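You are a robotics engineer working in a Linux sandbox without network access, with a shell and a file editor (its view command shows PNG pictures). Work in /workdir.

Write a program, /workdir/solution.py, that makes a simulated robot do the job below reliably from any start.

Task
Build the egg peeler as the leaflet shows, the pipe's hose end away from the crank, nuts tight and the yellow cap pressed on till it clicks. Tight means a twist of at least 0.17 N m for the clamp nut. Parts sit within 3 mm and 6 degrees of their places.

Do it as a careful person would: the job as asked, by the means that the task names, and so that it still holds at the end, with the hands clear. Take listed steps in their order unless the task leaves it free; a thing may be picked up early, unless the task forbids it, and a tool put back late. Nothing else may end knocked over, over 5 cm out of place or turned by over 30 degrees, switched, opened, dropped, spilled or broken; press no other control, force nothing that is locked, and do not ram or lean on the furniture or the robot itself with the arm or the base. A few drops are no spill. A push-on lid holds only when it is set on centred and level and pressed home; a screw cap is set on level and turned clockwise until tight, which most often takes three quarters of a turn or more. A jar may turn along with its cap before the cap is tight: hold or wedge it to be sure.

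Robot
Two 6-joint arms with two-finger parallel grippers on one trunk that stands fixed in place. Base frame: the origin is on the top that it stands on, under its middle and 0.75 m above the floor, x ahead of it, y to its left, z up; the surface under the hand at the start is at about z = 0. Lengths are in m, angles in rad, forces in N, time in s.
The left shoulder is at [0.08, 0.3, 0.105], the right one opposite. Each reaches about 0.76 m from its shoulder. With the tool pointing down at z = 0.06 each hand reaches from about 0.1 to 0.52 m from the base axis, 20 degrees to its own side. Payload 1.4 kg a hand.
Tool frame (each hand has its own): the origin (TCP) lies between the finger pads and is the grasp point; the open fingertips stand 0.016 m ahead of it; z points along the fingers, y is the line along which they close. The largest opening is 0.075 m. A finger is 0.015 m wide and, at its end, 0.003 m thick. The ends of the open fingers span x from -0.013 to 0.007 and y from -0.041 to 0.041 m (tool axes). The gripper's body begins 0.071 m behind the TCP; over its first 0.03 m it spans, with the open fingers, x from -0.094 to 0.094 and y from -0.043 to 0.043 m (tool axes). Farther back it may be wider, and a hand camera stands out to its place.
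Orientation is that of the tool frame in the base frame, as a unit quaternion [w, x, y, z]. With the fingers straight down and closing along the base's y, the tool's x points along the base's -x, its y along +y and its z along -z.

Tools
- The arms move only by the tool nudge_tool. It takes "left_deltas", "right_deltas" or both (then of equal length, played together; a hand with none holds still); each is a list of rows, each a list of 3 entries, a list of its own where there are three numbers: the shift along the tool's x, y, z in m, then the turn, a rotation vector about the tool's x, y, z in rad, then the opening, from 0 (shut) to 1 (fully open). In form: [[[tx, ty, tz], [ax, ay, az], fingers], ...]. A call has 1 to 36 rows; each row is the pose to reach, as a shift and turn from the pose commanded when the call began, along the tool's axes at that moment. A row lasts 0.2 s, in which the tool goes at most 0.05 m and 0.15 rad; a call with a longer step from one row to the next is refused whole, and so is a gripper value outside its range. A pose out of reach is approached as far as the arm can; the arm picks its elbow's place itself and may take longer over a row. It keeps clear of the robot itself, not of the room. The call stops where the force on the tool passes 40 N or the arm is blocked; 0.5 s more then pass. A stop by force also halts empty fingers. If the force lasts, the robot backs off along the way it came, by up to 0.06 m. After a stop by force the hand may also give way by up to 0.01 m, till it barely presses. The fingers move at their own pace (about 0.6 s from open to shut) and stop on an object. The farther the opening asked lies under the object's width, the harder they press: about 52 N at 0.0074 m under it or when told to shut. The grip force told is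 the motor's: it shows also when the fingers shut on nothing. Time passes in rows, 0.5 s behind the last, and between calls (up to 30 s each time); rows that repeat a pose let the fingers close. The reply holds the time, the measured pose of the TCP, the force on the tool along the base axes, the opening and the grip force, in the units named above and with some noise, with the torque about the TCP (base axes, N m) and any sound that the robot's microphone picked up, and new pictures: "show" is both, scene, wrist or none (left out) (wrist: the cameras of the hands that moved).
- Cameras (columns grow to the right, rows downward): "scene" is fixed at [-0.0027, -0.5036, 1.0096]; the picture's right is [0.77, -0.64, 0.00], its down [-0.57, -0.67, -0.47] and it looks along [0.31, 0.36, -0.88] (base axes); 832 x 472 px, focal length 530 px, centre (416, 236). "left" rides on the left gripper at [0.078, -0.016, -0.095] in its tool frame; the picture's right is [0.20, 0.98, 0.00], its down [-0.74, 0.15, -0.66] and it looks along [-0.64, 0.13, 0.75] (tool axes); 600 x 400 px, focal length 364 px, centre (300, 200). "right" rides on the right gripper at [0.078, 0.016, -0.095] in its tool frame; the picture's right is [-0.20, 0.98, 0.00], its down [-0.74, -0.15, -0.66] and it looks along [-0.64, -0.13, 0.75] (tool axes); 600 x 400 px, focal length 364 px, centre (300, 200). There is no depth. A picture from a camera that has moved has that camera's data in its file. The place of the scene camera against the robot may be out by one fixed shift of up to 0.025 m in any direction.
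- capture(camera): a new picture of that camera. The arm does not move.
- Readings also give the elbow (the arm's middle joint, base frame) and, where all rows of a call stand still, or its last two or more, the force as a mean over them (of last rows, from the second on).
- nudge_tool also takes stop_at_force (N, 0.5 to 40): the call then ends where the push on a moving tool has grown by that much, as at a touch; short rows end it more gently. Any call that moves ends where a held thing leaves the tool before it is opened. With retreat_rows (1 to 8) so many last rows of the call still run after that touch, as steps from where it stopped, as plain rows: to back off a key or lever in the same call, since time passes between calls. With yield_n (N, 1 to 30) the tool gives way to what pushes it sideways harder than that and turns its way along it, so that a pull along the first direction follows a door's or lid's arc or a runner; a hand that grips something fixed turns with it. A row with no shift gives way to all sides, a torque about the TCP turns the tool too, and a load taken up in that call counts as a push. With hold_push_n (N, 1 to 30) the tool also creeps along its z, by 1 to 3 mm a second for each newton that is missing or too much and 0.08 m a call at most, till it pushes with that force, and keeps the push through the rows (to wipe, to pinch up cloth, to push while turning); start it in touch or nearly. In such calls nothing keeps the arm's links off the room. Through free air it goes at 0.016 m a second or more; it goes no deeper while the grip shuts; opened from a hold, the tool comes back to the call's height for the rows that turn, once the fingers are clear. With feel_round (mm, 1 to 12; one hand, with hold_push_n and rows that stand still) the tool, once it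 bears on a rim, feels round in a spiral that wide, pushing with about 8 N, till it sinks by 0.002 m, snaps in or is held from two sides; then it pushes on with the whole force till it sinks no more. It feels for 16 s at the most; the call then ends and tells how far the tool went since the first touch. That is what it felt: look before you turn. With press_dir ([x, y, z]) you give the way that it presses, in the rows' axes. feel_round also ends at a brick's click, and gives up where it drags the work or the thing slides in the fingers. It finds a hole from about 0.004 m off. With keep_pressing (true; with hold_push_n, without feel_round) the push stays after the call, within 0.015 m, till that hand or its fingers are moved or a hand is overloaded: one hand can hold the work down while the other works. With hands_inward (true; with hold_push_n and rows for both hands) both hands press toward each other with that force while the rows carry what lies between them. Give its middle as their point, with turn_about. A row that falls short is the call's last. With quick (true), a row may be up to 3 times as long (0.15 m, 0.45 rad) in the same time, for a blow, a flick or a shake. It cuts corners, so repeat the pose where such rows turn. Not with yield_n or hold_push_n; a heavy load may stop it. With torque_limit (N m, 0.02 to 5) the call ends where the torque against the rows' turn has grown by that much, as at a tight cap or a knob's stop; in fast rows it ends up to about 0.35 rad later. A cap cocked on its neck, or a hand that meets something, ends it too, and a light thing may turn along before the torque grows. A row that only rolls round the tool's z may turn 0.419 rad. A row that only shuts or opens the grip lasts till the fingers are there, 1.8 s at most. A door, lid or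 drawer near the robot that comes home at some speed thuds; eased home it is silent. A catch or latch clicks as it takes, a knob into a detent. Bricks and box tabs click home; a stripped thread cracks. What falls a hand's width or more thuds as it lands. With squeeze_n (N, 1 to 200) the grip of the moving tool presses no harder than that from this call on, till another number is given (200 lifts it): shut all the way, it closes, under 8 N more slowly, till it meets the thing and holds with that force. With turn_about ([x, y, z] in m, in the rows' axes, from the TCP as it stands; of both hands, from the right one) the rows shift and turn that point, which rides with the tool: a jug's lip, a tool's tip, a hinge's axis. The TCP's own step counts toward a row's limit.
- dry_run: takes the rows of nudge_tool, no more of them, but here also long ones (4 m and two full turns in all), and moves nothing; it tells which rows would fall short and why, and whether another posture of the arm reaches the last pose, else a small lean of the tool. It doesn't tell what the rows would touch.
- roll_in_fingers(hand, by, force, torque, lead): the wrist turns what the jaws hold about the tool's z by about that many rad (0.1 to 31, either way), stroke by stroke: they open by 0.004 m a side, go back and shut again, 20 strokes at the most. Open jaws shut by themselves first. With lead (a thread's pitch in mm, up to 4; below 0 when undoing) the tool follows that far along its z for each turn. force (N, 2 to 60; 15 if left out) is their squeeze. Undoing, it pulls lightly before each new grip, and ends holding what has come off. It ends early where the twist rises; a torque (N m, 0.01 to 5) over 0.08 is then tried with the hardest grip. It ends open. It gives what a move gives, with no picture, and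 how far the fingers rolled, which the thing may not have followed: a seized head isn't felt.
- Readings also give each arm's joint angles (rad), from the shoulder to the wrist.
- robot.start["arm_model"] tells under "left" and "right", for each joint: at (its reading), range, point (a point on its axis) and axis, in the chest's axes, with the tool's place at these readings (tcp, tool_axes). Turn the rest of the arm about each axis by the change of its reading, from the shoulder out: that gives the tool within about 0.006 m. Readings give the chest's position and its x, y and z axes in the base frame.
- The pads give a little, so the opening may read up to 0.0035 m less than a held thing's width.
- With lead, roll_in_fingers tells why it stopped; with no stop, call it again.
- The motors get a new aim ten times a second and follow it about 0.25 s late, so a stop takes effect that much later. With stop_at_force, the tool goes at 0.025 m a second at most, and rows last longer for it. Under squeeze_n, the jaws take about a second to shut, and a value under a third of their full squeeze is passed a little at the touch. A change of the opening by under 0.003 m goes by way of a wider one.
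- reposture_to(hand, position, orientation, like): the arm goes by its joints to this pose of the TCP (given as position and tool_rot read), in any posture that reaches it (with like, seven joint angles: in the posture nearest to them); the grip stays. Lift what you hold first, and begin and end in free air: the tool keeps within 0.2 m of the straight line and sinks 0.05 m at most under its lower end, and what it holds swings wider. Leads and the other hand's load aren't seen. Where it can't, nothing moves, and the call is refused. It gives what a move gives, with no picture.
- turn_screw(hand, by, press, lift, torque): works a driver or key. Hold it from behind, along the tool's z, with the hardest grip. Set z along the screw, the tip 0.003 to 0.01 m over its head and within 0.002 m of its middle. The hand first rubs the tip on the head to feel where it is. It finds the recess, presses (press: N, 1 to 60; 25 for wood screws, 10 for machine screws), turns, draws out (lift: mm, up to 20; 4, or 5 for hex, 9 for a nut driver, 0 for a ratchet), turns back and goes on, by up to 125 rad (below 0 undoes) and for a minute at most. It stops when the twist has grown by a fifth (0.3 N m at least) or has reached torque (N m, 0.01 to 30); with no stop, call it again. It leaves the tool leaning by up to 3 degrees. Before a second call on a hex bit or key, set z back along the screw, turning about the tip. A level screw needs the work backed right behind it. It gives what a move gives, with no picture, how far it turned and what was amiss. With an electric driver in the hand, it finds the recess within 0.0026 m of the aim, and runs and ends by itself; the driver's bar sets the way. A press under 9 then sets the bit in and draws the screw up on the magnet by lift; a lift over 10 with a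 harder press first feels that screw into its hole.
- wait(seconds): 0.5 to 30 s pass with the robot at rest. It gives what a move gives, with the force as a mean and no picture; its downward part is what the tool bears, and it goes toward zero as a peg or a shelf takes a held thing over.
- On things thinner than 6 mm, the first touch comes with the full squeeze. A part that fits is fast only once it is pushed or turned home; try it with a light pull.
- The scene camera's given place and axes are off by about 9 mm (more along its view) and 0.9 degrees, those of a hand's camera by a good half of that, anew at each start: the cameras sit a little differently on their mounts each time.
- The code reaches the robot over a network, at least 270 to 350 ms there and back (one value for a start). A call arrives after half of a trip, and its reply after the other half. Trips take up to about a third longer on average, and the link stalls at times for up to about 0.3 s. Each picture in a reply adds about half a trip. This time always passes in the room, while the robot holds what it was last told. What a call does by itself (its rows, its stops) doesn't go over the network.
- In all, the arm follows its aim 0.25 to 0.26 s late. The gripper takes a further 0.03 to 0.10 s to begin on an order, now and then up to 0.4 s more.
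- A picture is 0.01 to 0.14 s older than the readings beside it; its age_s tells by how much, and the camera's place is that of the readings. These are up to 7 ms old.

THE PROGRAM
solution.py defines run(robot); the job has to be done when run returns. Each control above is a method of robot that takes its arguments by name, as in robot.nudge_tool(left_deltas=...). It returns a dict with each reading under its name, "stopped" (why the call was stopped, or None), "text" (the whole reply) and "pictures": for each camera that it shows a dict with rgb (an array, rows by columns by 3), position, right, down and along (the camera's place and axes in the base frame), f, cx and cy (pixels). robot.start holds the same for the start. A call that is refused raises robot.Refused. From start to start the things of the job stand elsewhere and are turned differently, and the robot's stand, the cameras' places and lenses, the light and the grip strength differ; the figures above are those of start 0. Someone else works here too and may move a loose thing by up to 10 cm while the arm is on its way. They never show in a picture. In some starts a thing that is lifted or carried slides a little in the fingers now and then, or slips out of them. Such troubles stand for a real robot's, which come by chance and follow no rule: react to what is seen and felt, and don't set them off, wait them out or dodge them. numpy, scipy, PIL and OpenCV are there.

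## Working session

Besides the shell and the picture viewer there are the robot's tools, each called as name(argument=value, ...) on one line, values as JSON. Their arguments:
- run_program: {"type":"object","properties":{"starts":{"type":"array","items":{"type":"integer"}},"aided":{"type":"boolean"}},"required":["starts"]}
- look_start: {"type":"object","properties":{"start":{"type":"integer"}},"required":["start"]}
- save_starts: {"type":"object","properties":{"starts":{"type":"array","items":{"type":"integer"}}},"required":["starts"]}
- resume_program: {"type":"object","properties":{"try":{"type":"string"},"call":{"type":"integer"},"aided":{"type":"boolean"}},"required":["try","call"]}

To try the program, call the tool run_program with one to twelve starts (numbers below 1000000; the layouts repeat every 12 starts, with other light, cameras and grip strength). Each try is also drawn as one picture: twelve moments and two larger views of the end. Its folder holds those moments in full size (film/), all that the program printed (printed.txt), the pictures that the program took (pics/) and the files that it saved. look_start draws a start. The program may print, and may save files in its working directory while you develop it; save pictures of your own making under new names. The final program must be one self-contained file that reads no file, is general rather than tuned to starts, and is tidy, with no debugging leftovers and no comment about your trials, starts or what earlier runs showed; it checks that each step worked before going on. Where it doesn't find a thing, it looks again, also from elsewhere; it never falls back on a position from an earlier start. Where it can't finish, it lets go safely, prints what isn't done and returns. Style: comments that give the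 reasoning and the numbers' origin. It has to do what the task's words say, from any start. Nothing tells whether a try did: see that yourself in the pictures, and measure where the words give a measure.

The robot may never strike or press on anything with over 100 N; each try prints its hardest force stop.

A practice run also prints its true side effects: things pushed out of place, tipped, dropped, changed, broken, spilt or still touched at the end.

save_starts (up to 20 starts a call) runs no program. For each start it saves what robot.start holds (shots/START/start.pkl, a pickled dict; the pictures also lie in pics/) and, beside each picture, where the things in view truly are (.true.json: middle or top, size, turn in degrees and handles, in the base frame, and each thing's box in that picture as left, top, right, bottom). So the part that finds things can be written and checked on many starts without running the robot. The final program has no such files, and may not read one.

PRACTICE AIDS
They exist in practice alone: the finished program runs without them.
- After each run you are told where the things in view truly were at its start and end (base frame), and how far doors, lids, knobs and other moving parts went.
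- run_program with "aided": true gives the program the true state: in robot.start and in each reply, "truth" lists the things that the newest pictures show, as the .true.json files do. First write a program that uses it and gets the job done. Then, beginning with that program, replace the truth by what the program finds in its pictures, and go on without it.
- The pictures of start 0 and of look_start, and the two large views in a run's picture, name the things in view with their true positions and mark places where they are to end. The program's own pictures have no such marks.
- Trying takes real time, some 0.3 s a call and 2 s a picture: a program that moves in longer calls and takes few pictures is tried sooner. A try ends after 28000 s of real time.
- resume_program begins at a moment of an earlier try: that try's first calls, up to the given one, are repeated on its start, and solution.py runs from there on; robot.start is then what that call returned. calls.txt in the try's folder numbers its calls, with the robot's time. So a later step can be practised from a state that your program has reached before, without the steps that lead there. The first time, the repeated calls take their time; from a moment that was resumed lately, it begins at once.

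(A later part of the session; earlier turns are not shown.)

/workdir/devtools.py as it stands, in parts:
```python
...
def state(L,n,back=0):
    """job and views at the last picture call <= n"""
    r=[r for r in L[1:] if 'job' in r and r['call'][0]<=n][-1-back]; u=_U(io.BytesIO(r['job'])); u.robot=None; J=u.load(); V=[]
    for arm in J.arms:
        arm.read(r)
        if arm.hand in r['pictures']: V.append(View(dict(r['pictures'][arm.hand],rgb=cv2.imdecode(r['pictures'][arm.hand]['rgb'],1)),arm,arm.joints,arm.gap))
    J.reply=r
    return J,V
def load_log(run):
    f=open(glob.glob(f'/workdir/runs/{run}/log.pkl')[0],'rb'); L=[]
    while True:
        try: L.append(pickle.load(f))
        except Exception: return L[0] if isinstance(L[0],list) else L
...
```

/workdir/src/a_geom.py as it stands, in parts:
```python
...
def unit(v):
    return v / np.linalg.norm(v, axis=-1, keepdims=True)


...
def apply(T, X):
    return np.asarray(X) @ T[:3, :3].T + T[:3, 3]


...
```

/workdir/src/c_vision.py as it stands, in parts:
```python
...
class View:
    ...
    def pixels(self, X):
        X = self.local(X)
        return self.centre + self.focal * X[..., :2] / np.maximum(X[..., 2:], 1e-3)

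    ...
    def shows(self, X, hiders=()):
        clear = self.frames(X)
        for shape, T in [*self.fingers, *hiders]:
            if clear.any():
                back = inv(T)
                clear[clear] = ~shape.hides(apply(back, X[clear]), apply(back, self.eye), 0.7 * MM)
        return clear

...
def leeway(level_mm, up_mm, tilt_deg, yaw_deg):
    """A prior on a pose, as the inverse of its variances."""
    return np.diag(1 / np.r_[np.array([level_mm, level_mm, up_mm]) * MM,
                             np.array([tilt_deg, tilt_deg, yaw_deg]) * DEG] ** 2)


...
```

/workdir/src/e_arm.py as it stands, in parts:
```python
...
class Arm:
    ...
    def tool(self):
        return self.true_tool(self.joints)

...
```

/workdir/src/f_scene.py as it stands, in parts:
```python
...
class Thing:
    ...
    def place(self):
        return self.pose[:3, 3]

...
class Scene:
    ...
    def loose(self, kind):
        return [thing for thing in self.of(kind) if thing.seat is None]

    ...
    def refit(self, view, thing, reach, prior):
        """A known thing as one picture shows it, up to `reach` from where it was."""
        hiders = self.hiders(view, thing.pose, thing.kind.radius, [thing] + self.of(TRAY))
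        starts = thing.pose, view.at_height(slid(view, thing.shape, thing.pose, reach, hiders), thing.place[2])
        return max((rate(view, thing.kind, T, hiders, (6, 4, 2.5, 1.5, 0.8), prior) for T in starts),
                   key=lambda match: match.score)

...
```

View /workdir/v/a.png

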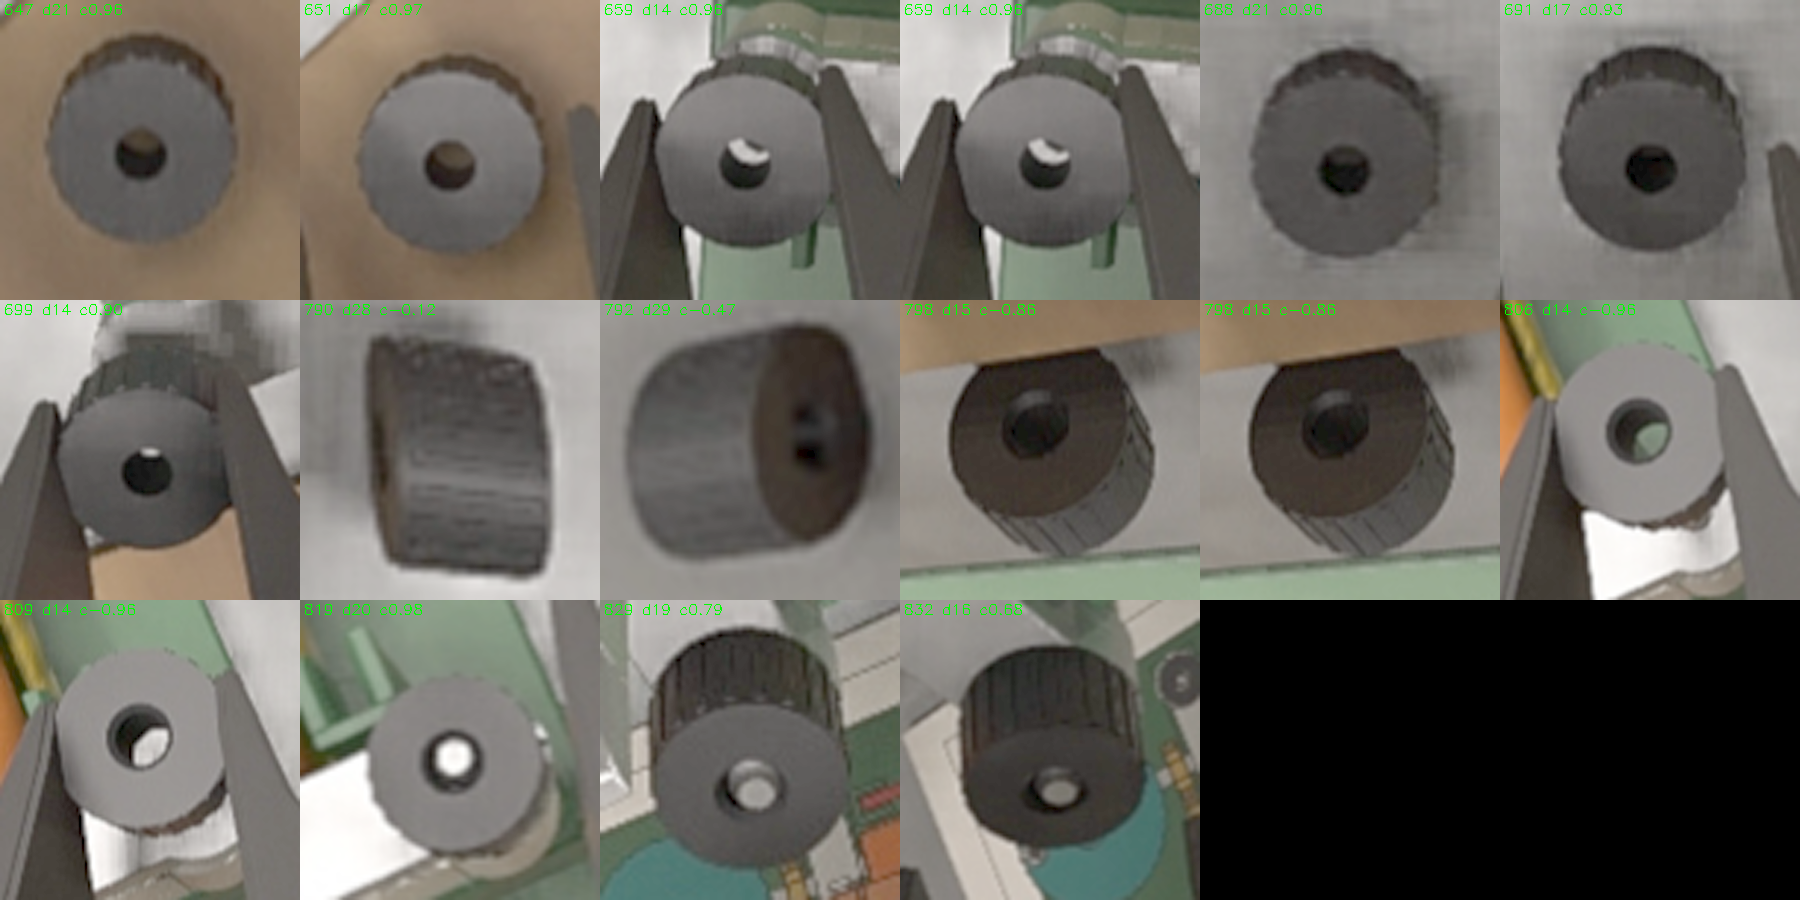

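```bash
cd /workdir && sed -n '1,/^def fit/p' src/c_vision.py | head -190
```

```text
# ---------------------------------------------------------------- the gripper as the camera sees it

# Corners of one finger's outline in the tool frame (mm), with y counted from its pad.
FINGER_OUTLINE = np.array([(-52.7, 2.27, -37.45), (-7.04, -0.39, 13.75), (4.67, 0.19, 16.38),
                           (5.92, 2.58, 16.25), (6.21, 7.4, -11.79), (6.36, 22.69, -48.73)])
FINGER_TIP = [(-7, 0, 14), (5, 0, 16.3), (-7, 2.6, 14), (6, 2.6, 16.3),
              (-30, 0, -12), (6.2, 0, -12), (-30, 7.4, -12), (6.2, 7.4, -12)]
FINGER_ROOT = FINGER_TIP[4:] + [(-82, 0, -70), (6.4, 0, -70), (-82, 22, -70), (6.4, 32, -70)]
FINGER = {side: Shape([hull(np.array(corners) * [1, side, 1]) for corners in (FINGER_TIP, FINGER_ROOT)])
          for side in BOTH}


def fingers_at(tool, gap):
    return [(FINGER[side], tool @ shift(y=side * gap / 2)) for side in BOTH]


class FingerOutline:
    """The edges of the open fingers that stand out against any background."""

    def __init__(self, gap):
        corners = [(FINGER_OUTLINE * [1, side, 1]) * MM + [0, side * gap / 2, 0] for side in BOTH]
        self.edges = np.vstack([line_points(a, b) for row in corners for a, b in zip(row, row[1:])])

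    def outline(self, eye):
        return self.edges

    def hides(self, X, eye):
        return np.zeros(len(X), bool)


# ---------------------------------------------------------------- pictures

# Colours as (hue, spread of hue, least saturation). Hue and saturation are the angle and the
# length of (log red/green, log blue/green), which do not depend on the brightness.
HUES = {"green": (-140, 28, 0.18), "yellow": (-80, 15, 0.42), "orange": (-46, 14, 0.68),
        "copper": (-44, 18, 0.55), "blue": (128, 28, 0.25), "red": (-6, 22, 0.35),
        "teal": (174, 22, 0.16), "wood": (-52, 16, 0.3)}


def ramp(x, low, high):
    return np.clip((x - low) / (high - low), 0, 1)


def gradients(image):
    """Gradients of brightness and of two colour differences, relative to the local brightness."""
    image = cv2.GaussianBlur(image, (0, 0), 0.7)
    grey = image.mean(axis=2)
    layers = np.dstack([grey, image[..., 0] - image[..., 1], image[..., 2] - image[..., 1]])
    level = 32 * (cv2.GaussianBlur(grey, (0, 0), 6) + 30)[..., None]  # 32: the Scharr kernel's gain
    return cv2.Scharr(layers, -1, 1, 0) / level, cv2.Scharr(layers, -1, 0, 1) / level


def edge_maps(gx, gy, spread):
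    """For eight directions, how clearly (0 to 1) an edge facing that way lies near each pixel."""
    xx, xy, yy = (gx ** 2).sum(2), (gx * gy).sum(2), (gy ** 2).sum(2)
    maps = []
    for angle in np.arange(8) * np.pi / 8:
        c, s = np.float32([np.cos(angle), np.sin(angle)])
        along = np.maximum(xx * c * c + 2 * xy * c * s + yy * s * s, 0)
        power = along * (along / (xx + yy + 1e-9)) ** 6
        near = cv2.dilate(power / (power + 0.035 ** 2), np.ones((spread, spread), np.uint8))
        maps.append(cv2.GaussianBlur(near, (0, 0), spread / 3))
    return np.array(maps)


def direction_bin(normal):
    return np.round(np.arctan2(normal[..., 1], normal[..., 0]) * 8 / np.pi).astype(int) % 8


class View:
    """A picture of a hand camera, with the joint angles and the opening that it was taken at."""

    def __init__(self, picture, arm, joints, gap):
        self.arm, self.joints, self.gap = arm, joints, gap
        self.focal = picture["f"]
        self.centre = np.array([picture["cx"], picture["cy"]]) - 0.5
        image = picture["rgb"].astype(np.float32)
        self.height, self.width = image.shape[:2]
        # The table fills much of every picture and is grey: it gives the white balance.
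        sample = image[::4, ::4].reshape(-1, 3) + 1
        grey = sample.mean(axis=1)
        plain = (np.ptp(sample, axis=1) < 0.25 * grey) & (grey > 50)
        if plain.sum() > 200:
            image /= np.median(sample[plain] / grey[plain, None], axis=0)
        self.image = image
        self.gx, self.gy = gradients(image)
        self.refresh()

    def refresh(self):
        """Take the camera's place from the arm's present calibration."""
        self.tool = self.arm.true_tool(self.joints)
        self.pose = self.tool @ self.arm.mount
        self.eye = self.pose[:3, 3]
        self.fingers = fingers_at(self.tool, self.gap)

    def local(self, X):
        return (X - self.eye) @ self.pose[:3, :3]

    def pixels(self, X):
        X = self.local(X)
        return self.centre + self.focal * X[..., :2] / np.maximum(X[..., 2:], 1e-3)

    def at_height(self, T, z):
        """T, moved along the line of sight to that height."""
        sight = T[:3, 3] - self.eye
        return shift(*sight * (z - T[2, 3]) / sight[2]) @ T

    def errors(self, T):
        """The variance that the errors of the arm and of the models add to a pose fitted here. What
        rests on a thing's apparent size, its distance and its tilt toward the camera, suffers most."""
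        sight = T[:3, 3] - self.eye
        along = np.outer(unit(sight), unit(sight))
        return block_diag((1.2 * MM) ** 2 * np.eye(3) + 0.02 ** 2 * np.outer(sight, sight),
                          (0.4 * DEG) ** 2 * np.eye(3) + (1.5 * DEG) ** 2 * (np.eye(3) - along))

    def frames(self, X):
        """Whether points fall into the picture; its lowest tenth shows the gripper's body."""
        u, v = np.moveaxis(self.pixels(X), -1, 0)
        return (u > 3) & (u < self.width - 4) & (v > 3) & (v < 0.9 * self.height)

    def shows(self, X, hiders=()):
        clear = self.frames(X)
        for shape, T in [*self.fingers, *hiders]:
            if clear.any():
                back = inv(T)
                clear[clear] = ~shape.hides(apply(back, X[clear]), apply(back, self.eye), 0.7 * MM)
        return clear

    def edges_of(self, shape, T, hiders=(), most=1200):
        """The shape's edge points that are in sight, and their share of those facing the camera."""
        eye = apply(inv(T), self.eye)
        edges = shape.outline(eye)
        framed = self.frames(apply(T, edges[:, :3]))
        edges = thinned(edges[framed], most)
        edges = edges[~shape.hides(edges[:, :3], eye)]
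        clear = self.shows(apply(T, edges[:, :3]), hiders)
        return edges[clear], framed.mean() * clear.sum() / max(len(edges), 1)

    def normals(self, X, tangents):
        """In the picture: unit normals of edges, and how little each edge is foreshortened."""
        X, tangents = self.local(X), tangents @ self.pose[:3, :3]
        along = tangents[:, :2] - X[:, :2] / X[:, 2:] * tangents[:, 2:]
        length = np.linalg.norm(along, axis=1) + 1e-9
        return np.c_[-along[:, 1], along[:, 0]] / length[:, None], np.minimum(length, 1)

    def crossings(self, uv, normal, reach):
        """Edges met along each normal: their offsets in pixels and their clearness, 0 to 1."""
        steps = np.arange(-reach, reach + 0.01, 0.5)
        us, vs = (np.float32(uv[:, [k]] + normal[:, [k]] * steps) for k in (0, 1))
        gx, gy = (cv2.remap(g, us, vs, cv2.INTER_LINEAR) for g in (self.gx, self.gy))
        along = ((gx * normal[:, 0, None, None] + gy * normal[:, 1, None, None]) ** 2).sum(2)
        g = np.sqrt(along) * (along / ((gx ** 2 + gy ** 2).sum(2) + 1e-9)) ** 2
        before, g, after = g[:, :-2], g[:, 1:-1], g[:, 2:]
        peak = (g > before) & (g >= after)
        vertex = (before - after) / np.minimum(before - 2 * g + after, -1e-9)
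        return steps[1:-1] + 0.25 * np.where(peak, vertex, 0), peak * g ** 2 / (g ** 2 + 0.03 ** 2)

    def colour_at(self, X, colour):
        uv = np.round(self.pixels(X)).astype(int)
        return likeness(self.image[uv[:, 1], uv[:, 0]], colour)


def likeness(rgb, colour):
    """How well, from 0 to 1, pixels agree with a named colour."""
    a, b = (np.log((rgb[..., k] + 8) / (rgb[..., 1] + 8)) for k in (0, 2))
    saturation, grey = np.hypot(a, b), rgb.mean(axis=-1)
    if colour == "pale":
        return ramp(saturation, 0.36, 0.24) * ramp(grey, 35, 85)
    if colour == "dark":
        return ramp(saturation, 0.3, 0.18) * ramp(grey, 150, 100)
    hue, spread, least = HUES[colour]
    off = np.abs(wrap(np.arctan2(b, a) - hue * DEG)) / DEG
    return ramp(off, 1.4 * spread, spread) * ramp(saturation, 0.8 * least, least)


# ---------------------------------------------------------------- fitting a model to a picture

Match = namedtuple("Match", "pose score share certainty")


def leeway(level_mm, up_mm, tilt_deg, yaw_deg):
    """A prior on a pose, as the inverse of its variances."""
    return np.diag(1 / np.r_[np.array([level_mm, level_mm, up_mm]) * MM,
                             np.array([tilt_deg, tilt_deg, yaw_deg]) * DEG] ** 2)


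def fit(view, shape, T, prior, blurs=(4, 2.5, 1.5, 0.8), hiders=(), expected=None):
```

```bash
cd /workdir && cat > t93.py <<'E'
from devtools import *
def ring_edges(view,T):
    side=np.sign(T[:3,2]@(view.eye-T[:3,3]))
    radii,angles=np.arange(2.3,5.3,0.2),np.arange(0,360,10)*DEG
    ring=np.stack([np.cos(angles),np.sin(angles),0*angles],-1)
    centres=np.array([(x,y,7*side) for x in np.arange(-1,1.1,0.25) for y in np.arange(-1,1.1,0.25)])
    X=apply(T,((centres[:,None,None]+radii[:,None,None]*ring)*MM).reshape(-1,3))
    uv=np.float32(view.pixels(X)).reshape(-1,len(angles),2)
    grey=cv2.remap(np.log(view.image.mean(2)+8),uv[...,0],uv[...,1],cv2.INTER_CUBIC).reshape(len(centres),len(radii),-1)
    g=np.median(np.abs(grey[:,2:]-grey[:,:-2]),axis=2)
    return side,radii[1:-1],g
out=[]
for run in sys.argv[1:]:
    L=load_log(run); N=[l.split() for l in open(f'runs/{run}/notes.txt')]
    calls=[(int(w[0]),'see') for w in N if w[2:5]==['see','clamp','nut']]
    for n,_ in calls:
        J,V=state(L,n); v=V[0]
        C=[t for t in J.scene.loose(NUT) if v.shows(t.place[None])[0]]
        if not C: continue
        th=min(C,key=lambda t:np.linalg.norm(t.place-v.tool[:3,3]))
        m=J.scene.refit(v,th,0.004,leeway(4,2,0.1,0.3)); T=m.pose
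        side,r,g=ring_edges(v,T); d=np.linalg.norm(v.eye-T[:3,3]); c=abs(T[:3,2]@unit(v.eye-T[:3,3])); p=g.max(0)
        print(run,n,'d%.0f c%.2f s%.2f sh%.2f'%(d*100,c,m.score,m.share),' '.join('%2.0f'%(100*x) for x in p),'peak %.1f'%r[p.argmax()],'ratio %.2f'%(p[7:10].max()/p[2:5].max()))
E
python t93.py $(cd runs; grep -l "see clamp nut" 0[23]*/notes.txt | cut -d/ -f1)
```

```text
Traceback (most recent call last):
  File "/workdir/t93.py", line 14, in <module>
    L=load_log(run); N=[l.split() for l in open(f'runs/{run}/notes.txt')]
  File "/workdir/devtools.py", line 89, in load_log
    f=open(glob.glob(f'/workdir/runs/{run}/log.pkl')[0],'rb'); L=[]
           ~~~~~~~~~~~~~~~~~~~~~~~~~~~~~~~~~~~~~~~~~^^^
IndexError: list index out of range
```

```bash
cd /workdir && python t93.py $(cd runs; for d in $(grep -l "see clamp nut" 0[23]*/notes.txt | cut -d/ -f1); do [ -f $d/log.pkl ] && echo $d; done); df -h /workdir | tail -1
```

```text
027_start0 516 d21 c0.96 s0.81 sh1.00 57 75 75 73 50 33 15  7  4  3  2  2  1 peak 2.7 ratio 0.09
027_start0 519 d17 c0.92 s0.81 sh1.00 88 85 101 101 68 33 11  7  5  4  3  2  2 peak 2.9 ratio 0.07
027_start0 555 d21 c0.98 s0.80 sh1.00 36 48 51 55 53 35 15  7  4  3  3  3  2 peak 3.1 ratio 0.13
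027_start0 558 d17 c0.97 s0.83 sh1.00 32 43 57 62 51 31 13  7  5  4  4  3  3 peak 3.1 ratio 0.11
027_start0 598 d14 c0.87 s0.56 sh1.00 20 24 29 36 34 22 11  8  7  6  6  5  5 peak 3.1 ratio 0.22
027_start0 632 d20 c1.00 s0.75 sh1.00 20 22 22 19 14 11  9  5  3  3  3  2  2 peak 2.7 ratio 0.25
027_start0 635 d16 c0.99 s0.75 sh1.00 44 39 39 33 36 26 13  7  5  4  4  3  3 peak 2.5 ratio 0.17
027_start2 269 d18 c0.99 s0.74 sh1.00 49 69 87 103 89 55 17  9  7  5  4  3  3 peak 3.1 ratio 0.09
027_start2 273 d16 c0.64 s0.64 sh1.00 28 41 45 54 54 47 30 14  9  7  5  5  5 peak 3.3 ratio 0.25
027_start2 288 d18 c0.98 s0.79 sh1.00 52 60 78 99 81 49 14  9  5  4  3  3  2 peak 3.1 ratio 0.09
027_start2 291 d15 c0.95 s0.79 sh1.00 46 47 61 87 79 46 18 12  9 10  8  7  6 peak 3.1 ratio 0.14
027_start2 328 d21 c0.98 s0.77 sh1.00 39 39 40 35 26 19 14  8  5  3  3  2  2 peak 2.9 ratio 0.21
027_start2 332 d17 c0.97 s0.76 sh1.00 54 60 56 48 34 22 12  7  4  3  2  2  2 peak 2.7 ratio 0.12
027_start2 370 d21 c0.99 s0.70 sh1.00 23 26 28 28 24 18 13  9  5  2  2  2  2 peak 2.9 ratio 0.33
027_start2 373 d16 c0.93 s0.79 sh1.00 59 63 65 54 39 27 14  7  5  4  4  4  3 peak 2.9 ratio 0.10
027_start2 411 d20 c0.99 s0.79 sh1.00 43 54 64 73 71 46 18 11  9  4  3  3  2 peak 3.1 ratio 0.15
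027_start2 414 d16 c0.99 s0.81 sh0.95 41 51 65 92 82 54 15  9  6  4  3  3  3 peak 3.1 ratio 0.10
029_start1 439 d20 c0.96 s0.86 sh1.00 37 56 61 63 56 38 20 10  8  6  5  5  4 peak 3.1 ratio 0.17
029_start1 442 d16 c0.93 s0.79 sh1.00 27 34 46 56 56 42 18 12 10  7  7  6  5 peak 3.1 ratio 0.21
029_start1 474 d20 c0.95 s0.75 sh1.00 58 63 69 66 45 29 15  5  4  3  3  2  2 peak 2.9 ratio 0.08
029_start1 477 d16 c0.86 s0.75 sh1.00 51 59 69 70 55 35 17  7  5  5  4  3  3 peak 3.1 ratio 0.10
029_start1 511 d20 c0.98 s0.75 sh1.00 44 49 57 53 40 22 12  6  4  3  2  2  2 peak 2.9 ratio 0.11
029_start1 514 d16 c0.97 s0.79 sh1.00 45 67 77 74 60 30 13  5  4  3  3  2  2 peak 2.9 ratio 0.07
029_start1 551 d21 c1.00 s0.79 sh1.00 21 20 21 19 20 20 12  7  5  3  2  2  1 peak 2.9 ratio 0.31
029_start1 554 d16 c0.99 s0.79 sh1.00 52 44 45 35 32 27 13  6  3  3  3  2  2 peak 2.5 ratio 0.12
029_start4 370 d20 c0.95 s0.78 sh1.00 43 60 72 75 58 37 21 10  7  5  4  3  3 peak 3.1 ratio 0.14
029_start4 373 d16 c0.93 s0.81 sh1.00 63 70 72 93 82 41 16  8  6  4  3  4  3 peak 3.1 ratio 0.09
029_start4 412 d20 c0.95 s0.84 sh1.00 28 37 44 52 49 36 17 12  9  7  6  4  4 peak 3.1 ratio 0.22
029_start4 415 d16 c0.92 s0.78 sh1.00 22 30 47 66 66 48 23 11 10  7  6  5  5 peak 3.3 ratio 0.17
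029_start4 450 d20 c0.98 s0.78 sh1.00 41 57 63 71 67 44 22 12  7  5  4  3  3 peak 3.1 ratio 0.17
029_start4 453 d16 c0.97 s0.83 sh1.00 31 46 80 94 80 45 17  8  6  5  5  4  3 peak 3.1 ratio 0.09
029_start4 464 d20 c0.98 s0.82 sh1.00 49 74 73 77 64 36 16  7  6  5  4  3  3 peak 3.1 ratio 0.09
029_start4 467 d15 c0.68 s0.80 sh1.00 31 49 60 80 75 61 21 10  7  5  5  5  4 peak 3.1 ratio 0.13
029_start7 245 d21 c0.96 s0.82 sh1.00 27 26 28 31 33 28 19 10  6  4  4  3  2 peak 3.3 ratio 0.30
029_start7 248 d17 c0.93 s0.79 sh1.00 24 25 27 28 25 18 10  7  5  4  3  2  2 peak 3.1 ratio 0.24
029_start7 280 d22 c0.98 s0.80 sh1.00 37 33 31 31 31 28 20  9  7  5  4  3  3 peak 2.5 ratio 0.30
029_start7 283 d17 c0.93 s0.85 sh1.00 84 74 89 88 66 36 14  8  7  5  5  4  3 peak 2.9 ratio 0.09
029_start7 317 d22 c0.99 s0.78 sh1.00 25 27 25 22 17 16 10  6  4  3  3  3  2 peak 2.7 ratio 0.23
029_start7 321 d18 c0.99 s0.77 sh1.00 46 49 47 40 41 34 13  8  6  4  3  3  2 peak 2.7 ratio 0.18
029_start7 366 d21 c0.99 s0.78 sh1.00 34 36 42 44 37 26 14  6  3  2  2  2  2 peak 3.1 ratio 0.14
029_start7 369 d17 c0.98 s0.80 sh1.00 42 51 63 67 52 33 13  5  4  4  3  2  2 peak 3.1 ratio 0.07
029_start9 281 d20 c0.98 s0.82 sh1.00 53 58 71 71 56 35 16  6  4  3  3  3  2 peak 3.1 ratio 0.09
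029_start9 284 d15 c0.96 s0.81 sh1.00 48 56 89 91 80 46 15  8  5  3  3  2  2 peak 3.1 ratio 0.08
029_start9 320 d20 c0.92 s0.78 sh1.00 54 55 55 53 42 27 14  6  4  3  3  2  2 peak 2.9 ratio 0.11
029_start9 324 d16 c0.87 s0.78 sh1.00 46 65 78 77 54 32 18  6  5  4  3  3  3 peak 2.9 ratio 0.07
029_start9 358 d20 c0.96 s0.82 sh1.00 30 39 44 46 40 26 19 11  6  4  3  2  2 peak 3.1 ratio 0.24
029_start9 361 d16 c0.93 s0.83 sh1.00 56 50 58 64 51 29 14  6  4  3  3  2  2 peak 3.1 ratio 0.09
029_start9 397 d19 c0.58 s0.38 sh1.00  3  3  3  2  2  2  2  2  2  2  3  3  3 peak 4.9 ratio 0.92
029_start9 400 d15 c0.68 s0.36 sh1.00  5  5  5  5  6  7  5  5  4  5  5  5  5 peak 3.5 ratio 0.92
029_start9 434 d20 c0.52 s0.23 sh1.00  4  4  3  3  3  3  2  2  2  2  2  2  2 peak 2.5 ratio 0.88
029_start9 437 d13 c0.93 s0.34 sh1.00  7  6  5  6  6  5  5  6  6  6  7  7  7 peak 4.7 ratio 1.02
029_start9 473 d20 c0.10 s0.30 sh1.00  8  8  7  5  5  5  5  5  5  5  4  4  3 peak 2.7 ratio 0.76
029_start9 476 d15 c0.01 s0.24 sh1.00 14 20 25 14  8  6  5  5  5  4  4  4  3 peak 2.9 ratio 0.19
029_start9 485 d20 c0.97 s0.77 sh1.00 33 46 53 64 54 38 15  8  5  3  3  2  2 peak 3.1 ratio 0.13
029_start9 489 d15 c0.96 s0.75 sh1.00 44 56 76 88 75 39 13  7  4  3  3  2  2 peak 3.1 ratio 0.07
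031_start16 37 d21 c0.99 s0.72 sh1.00 73 85 76 85 84 49 20 11  9  7  5  4  4 peak 2.7 ratio 0.12
031_start16 40 d20 c1.00 s0.76 sh1.00 52 65 66 72 76 56 31 18 11  9  6  5  5 peak 3.3 ratio 0.24
031_start28 41 d22 c0.99 s0.63 sh1.00 36 39 36 37 42 37 30 12  8  6  4  3  2 peak 3.3 ratio 0.28
031_start28 45 d18 c0.99 s0.65 sh1.00 64 57 55 64 66 45 15  9  6  4  3  3  2 peak 3.3 ratio 0.13
031_start4 40 d21 c0.99 s0.71 sh1.00 41 43 42 51 49 33 16  9  6  5  4  3  3 peak 3.1 ratio 0.17
031_start4 43 d20 c1.00 s0.75 sh1.00 31 35 34 36 35 28 15 10  9  7  6  5  4 peak 3.1 ratio 0.28
032_start28 386 d21 c0.94 s0.83 sh1.00 44 58 72 86 73 47 22 14 10  7  6  5  5 peak 3.1 ratio 0.17
032_start28 389 d17 c0.91 s0.80 sh1.00 36 47 70 90 85 51 19 12  8  7  6  5  5 peak 3.1 ratio 0.13
032_start28 427 d21 c0.98 s0.77 sh1.00 33 29 30 31 31 25 14  6  4  3  3  3  2 peak 2.5 ratio 0.19
032_start28 431 d17 c0.97 s0.78 sh1.00 41 40 50 54 45 28 10  6  4  3  3  2  2 peak 3.1 ratio 0.10
032_start28 475 d22 c0.99 s0.63 sh1.00 41 45 40 44 50 40 21 10  8  5  5  4  4 peak 3.3 ratio 0.21
032_start28 478 d20 c1.00 s0.76 sh1.00 22 26 30 34 35 31 17 11  7  6  6  5  4 peak 3.3 ratio 0.30
032_start28 529 d21 c0.95 s0.83 sh1.00 59 75 87 89 76 48 23 11  6  4  3  2  2 peak 3.1 ratio 0.12
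032_start28 532 d17 c0.91 s0.83 sh1.00 85 92 94 109 89 45 16 11  7  4  3  2  2 peak 3.1 ratio 0.10
032_start3 647 d21 c0.96 s0.81 sh1.00 31 47 62 72 67 48 17 10  7  8  5  4  4 peak 3.1 ratio 0.14
032_start3 651 d17 c0.97 s0.84 sh1.00 40 57 73 81 77 54 18  9  7  6  4  4  3 peak 3.1 ratio 0.11
032_start3 688 d21 c0.95 s0.77 sh1.00 37 42 52 66 59 40 20 13  9  7  6  4  4 peak 3.1 ratio 0.20
032_start3 691 d17 c0.93 s0.77 sh1.00 44 51 57 83 76 57 17 11  9  7  6  6  5 peak 3.1 ratio 0.14
032_start3 727 d21 c0.99 s0.73 sh1.00 49 48 46 51 53 37 16  8  5  3  3  2  2 peak 3.3 ratio 0.15
032_start3 730 d17 c0.99 s0.71 sh1.00 64 60 54 52 53 36 12  5  3  3  2  2  1 peak 2.5 ratio 0.10
032_start3 798 d15 c0.86 s0.56 sh1.00 15 15 19 20 29 32 31 27 29 42 36 19 12 peak 4.3 ratio 1.43
032_start3 829 d19 c0.79 s0.76 sh0.92 46 47 43 52 53 42 32 27 25 28 21 11  7 peak 3.3 ratio 0.53
032_start3 832 d16 c0.68 s0.69 sh0.93 69 50 40 38 40 39 34 30 28 32 32 20 10 peak 2.5 ratio 0.78
032_start5 397 d21 c0.94 s0.88 sh1.00 40 43 59 64 62 47 22 11 10  7  5  4  4 peak 3.1 ratio 0.17
032_start5 401 d17 c0.91 s0.86 sh1.00 46 46 67 78 81 55 19 14  8  6  5  6  4 peak 3.3 ratio 0.17
032_start5 446 d20 c0.95 s0.78 sh1.00 47 63 78 85 82 69 26 13  8  6  5  4  4 peak 3.1 ratio 0.15
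032_start5 449 d16 c0.92 s0.76 sh1.00 40 57 75 103 107 60 22 14 10  7  7  5  4 peak 3.3 ratio 0.13
032_start5 488 d21 c0.94 s0.81 sh1.00 53 58 66 76 66 44 26 10  8  7  5  4  3 peak 3.1 ratio 0.13
032_start5 492 d16 c0.91 s0.83 sh1.00 69 75 71 76 74 44 17 10  7  5  5  5  4 peak 3.1 ratio 0.14
032_start5 532 d20 c0.98 s0.83 sh1.00 47 57 69 73 77 53 13  9  5  3  3  2  2 peak 3.3 ratio 0.11
032_start5 535 d16 c0.97 s0.73 sh1.00 31 43 58 74 73 56 20 12  8  7  5  4  4 peak 3.1 ratio 0.16
/dev/vda        252G  4.2G   77G   6% /
```

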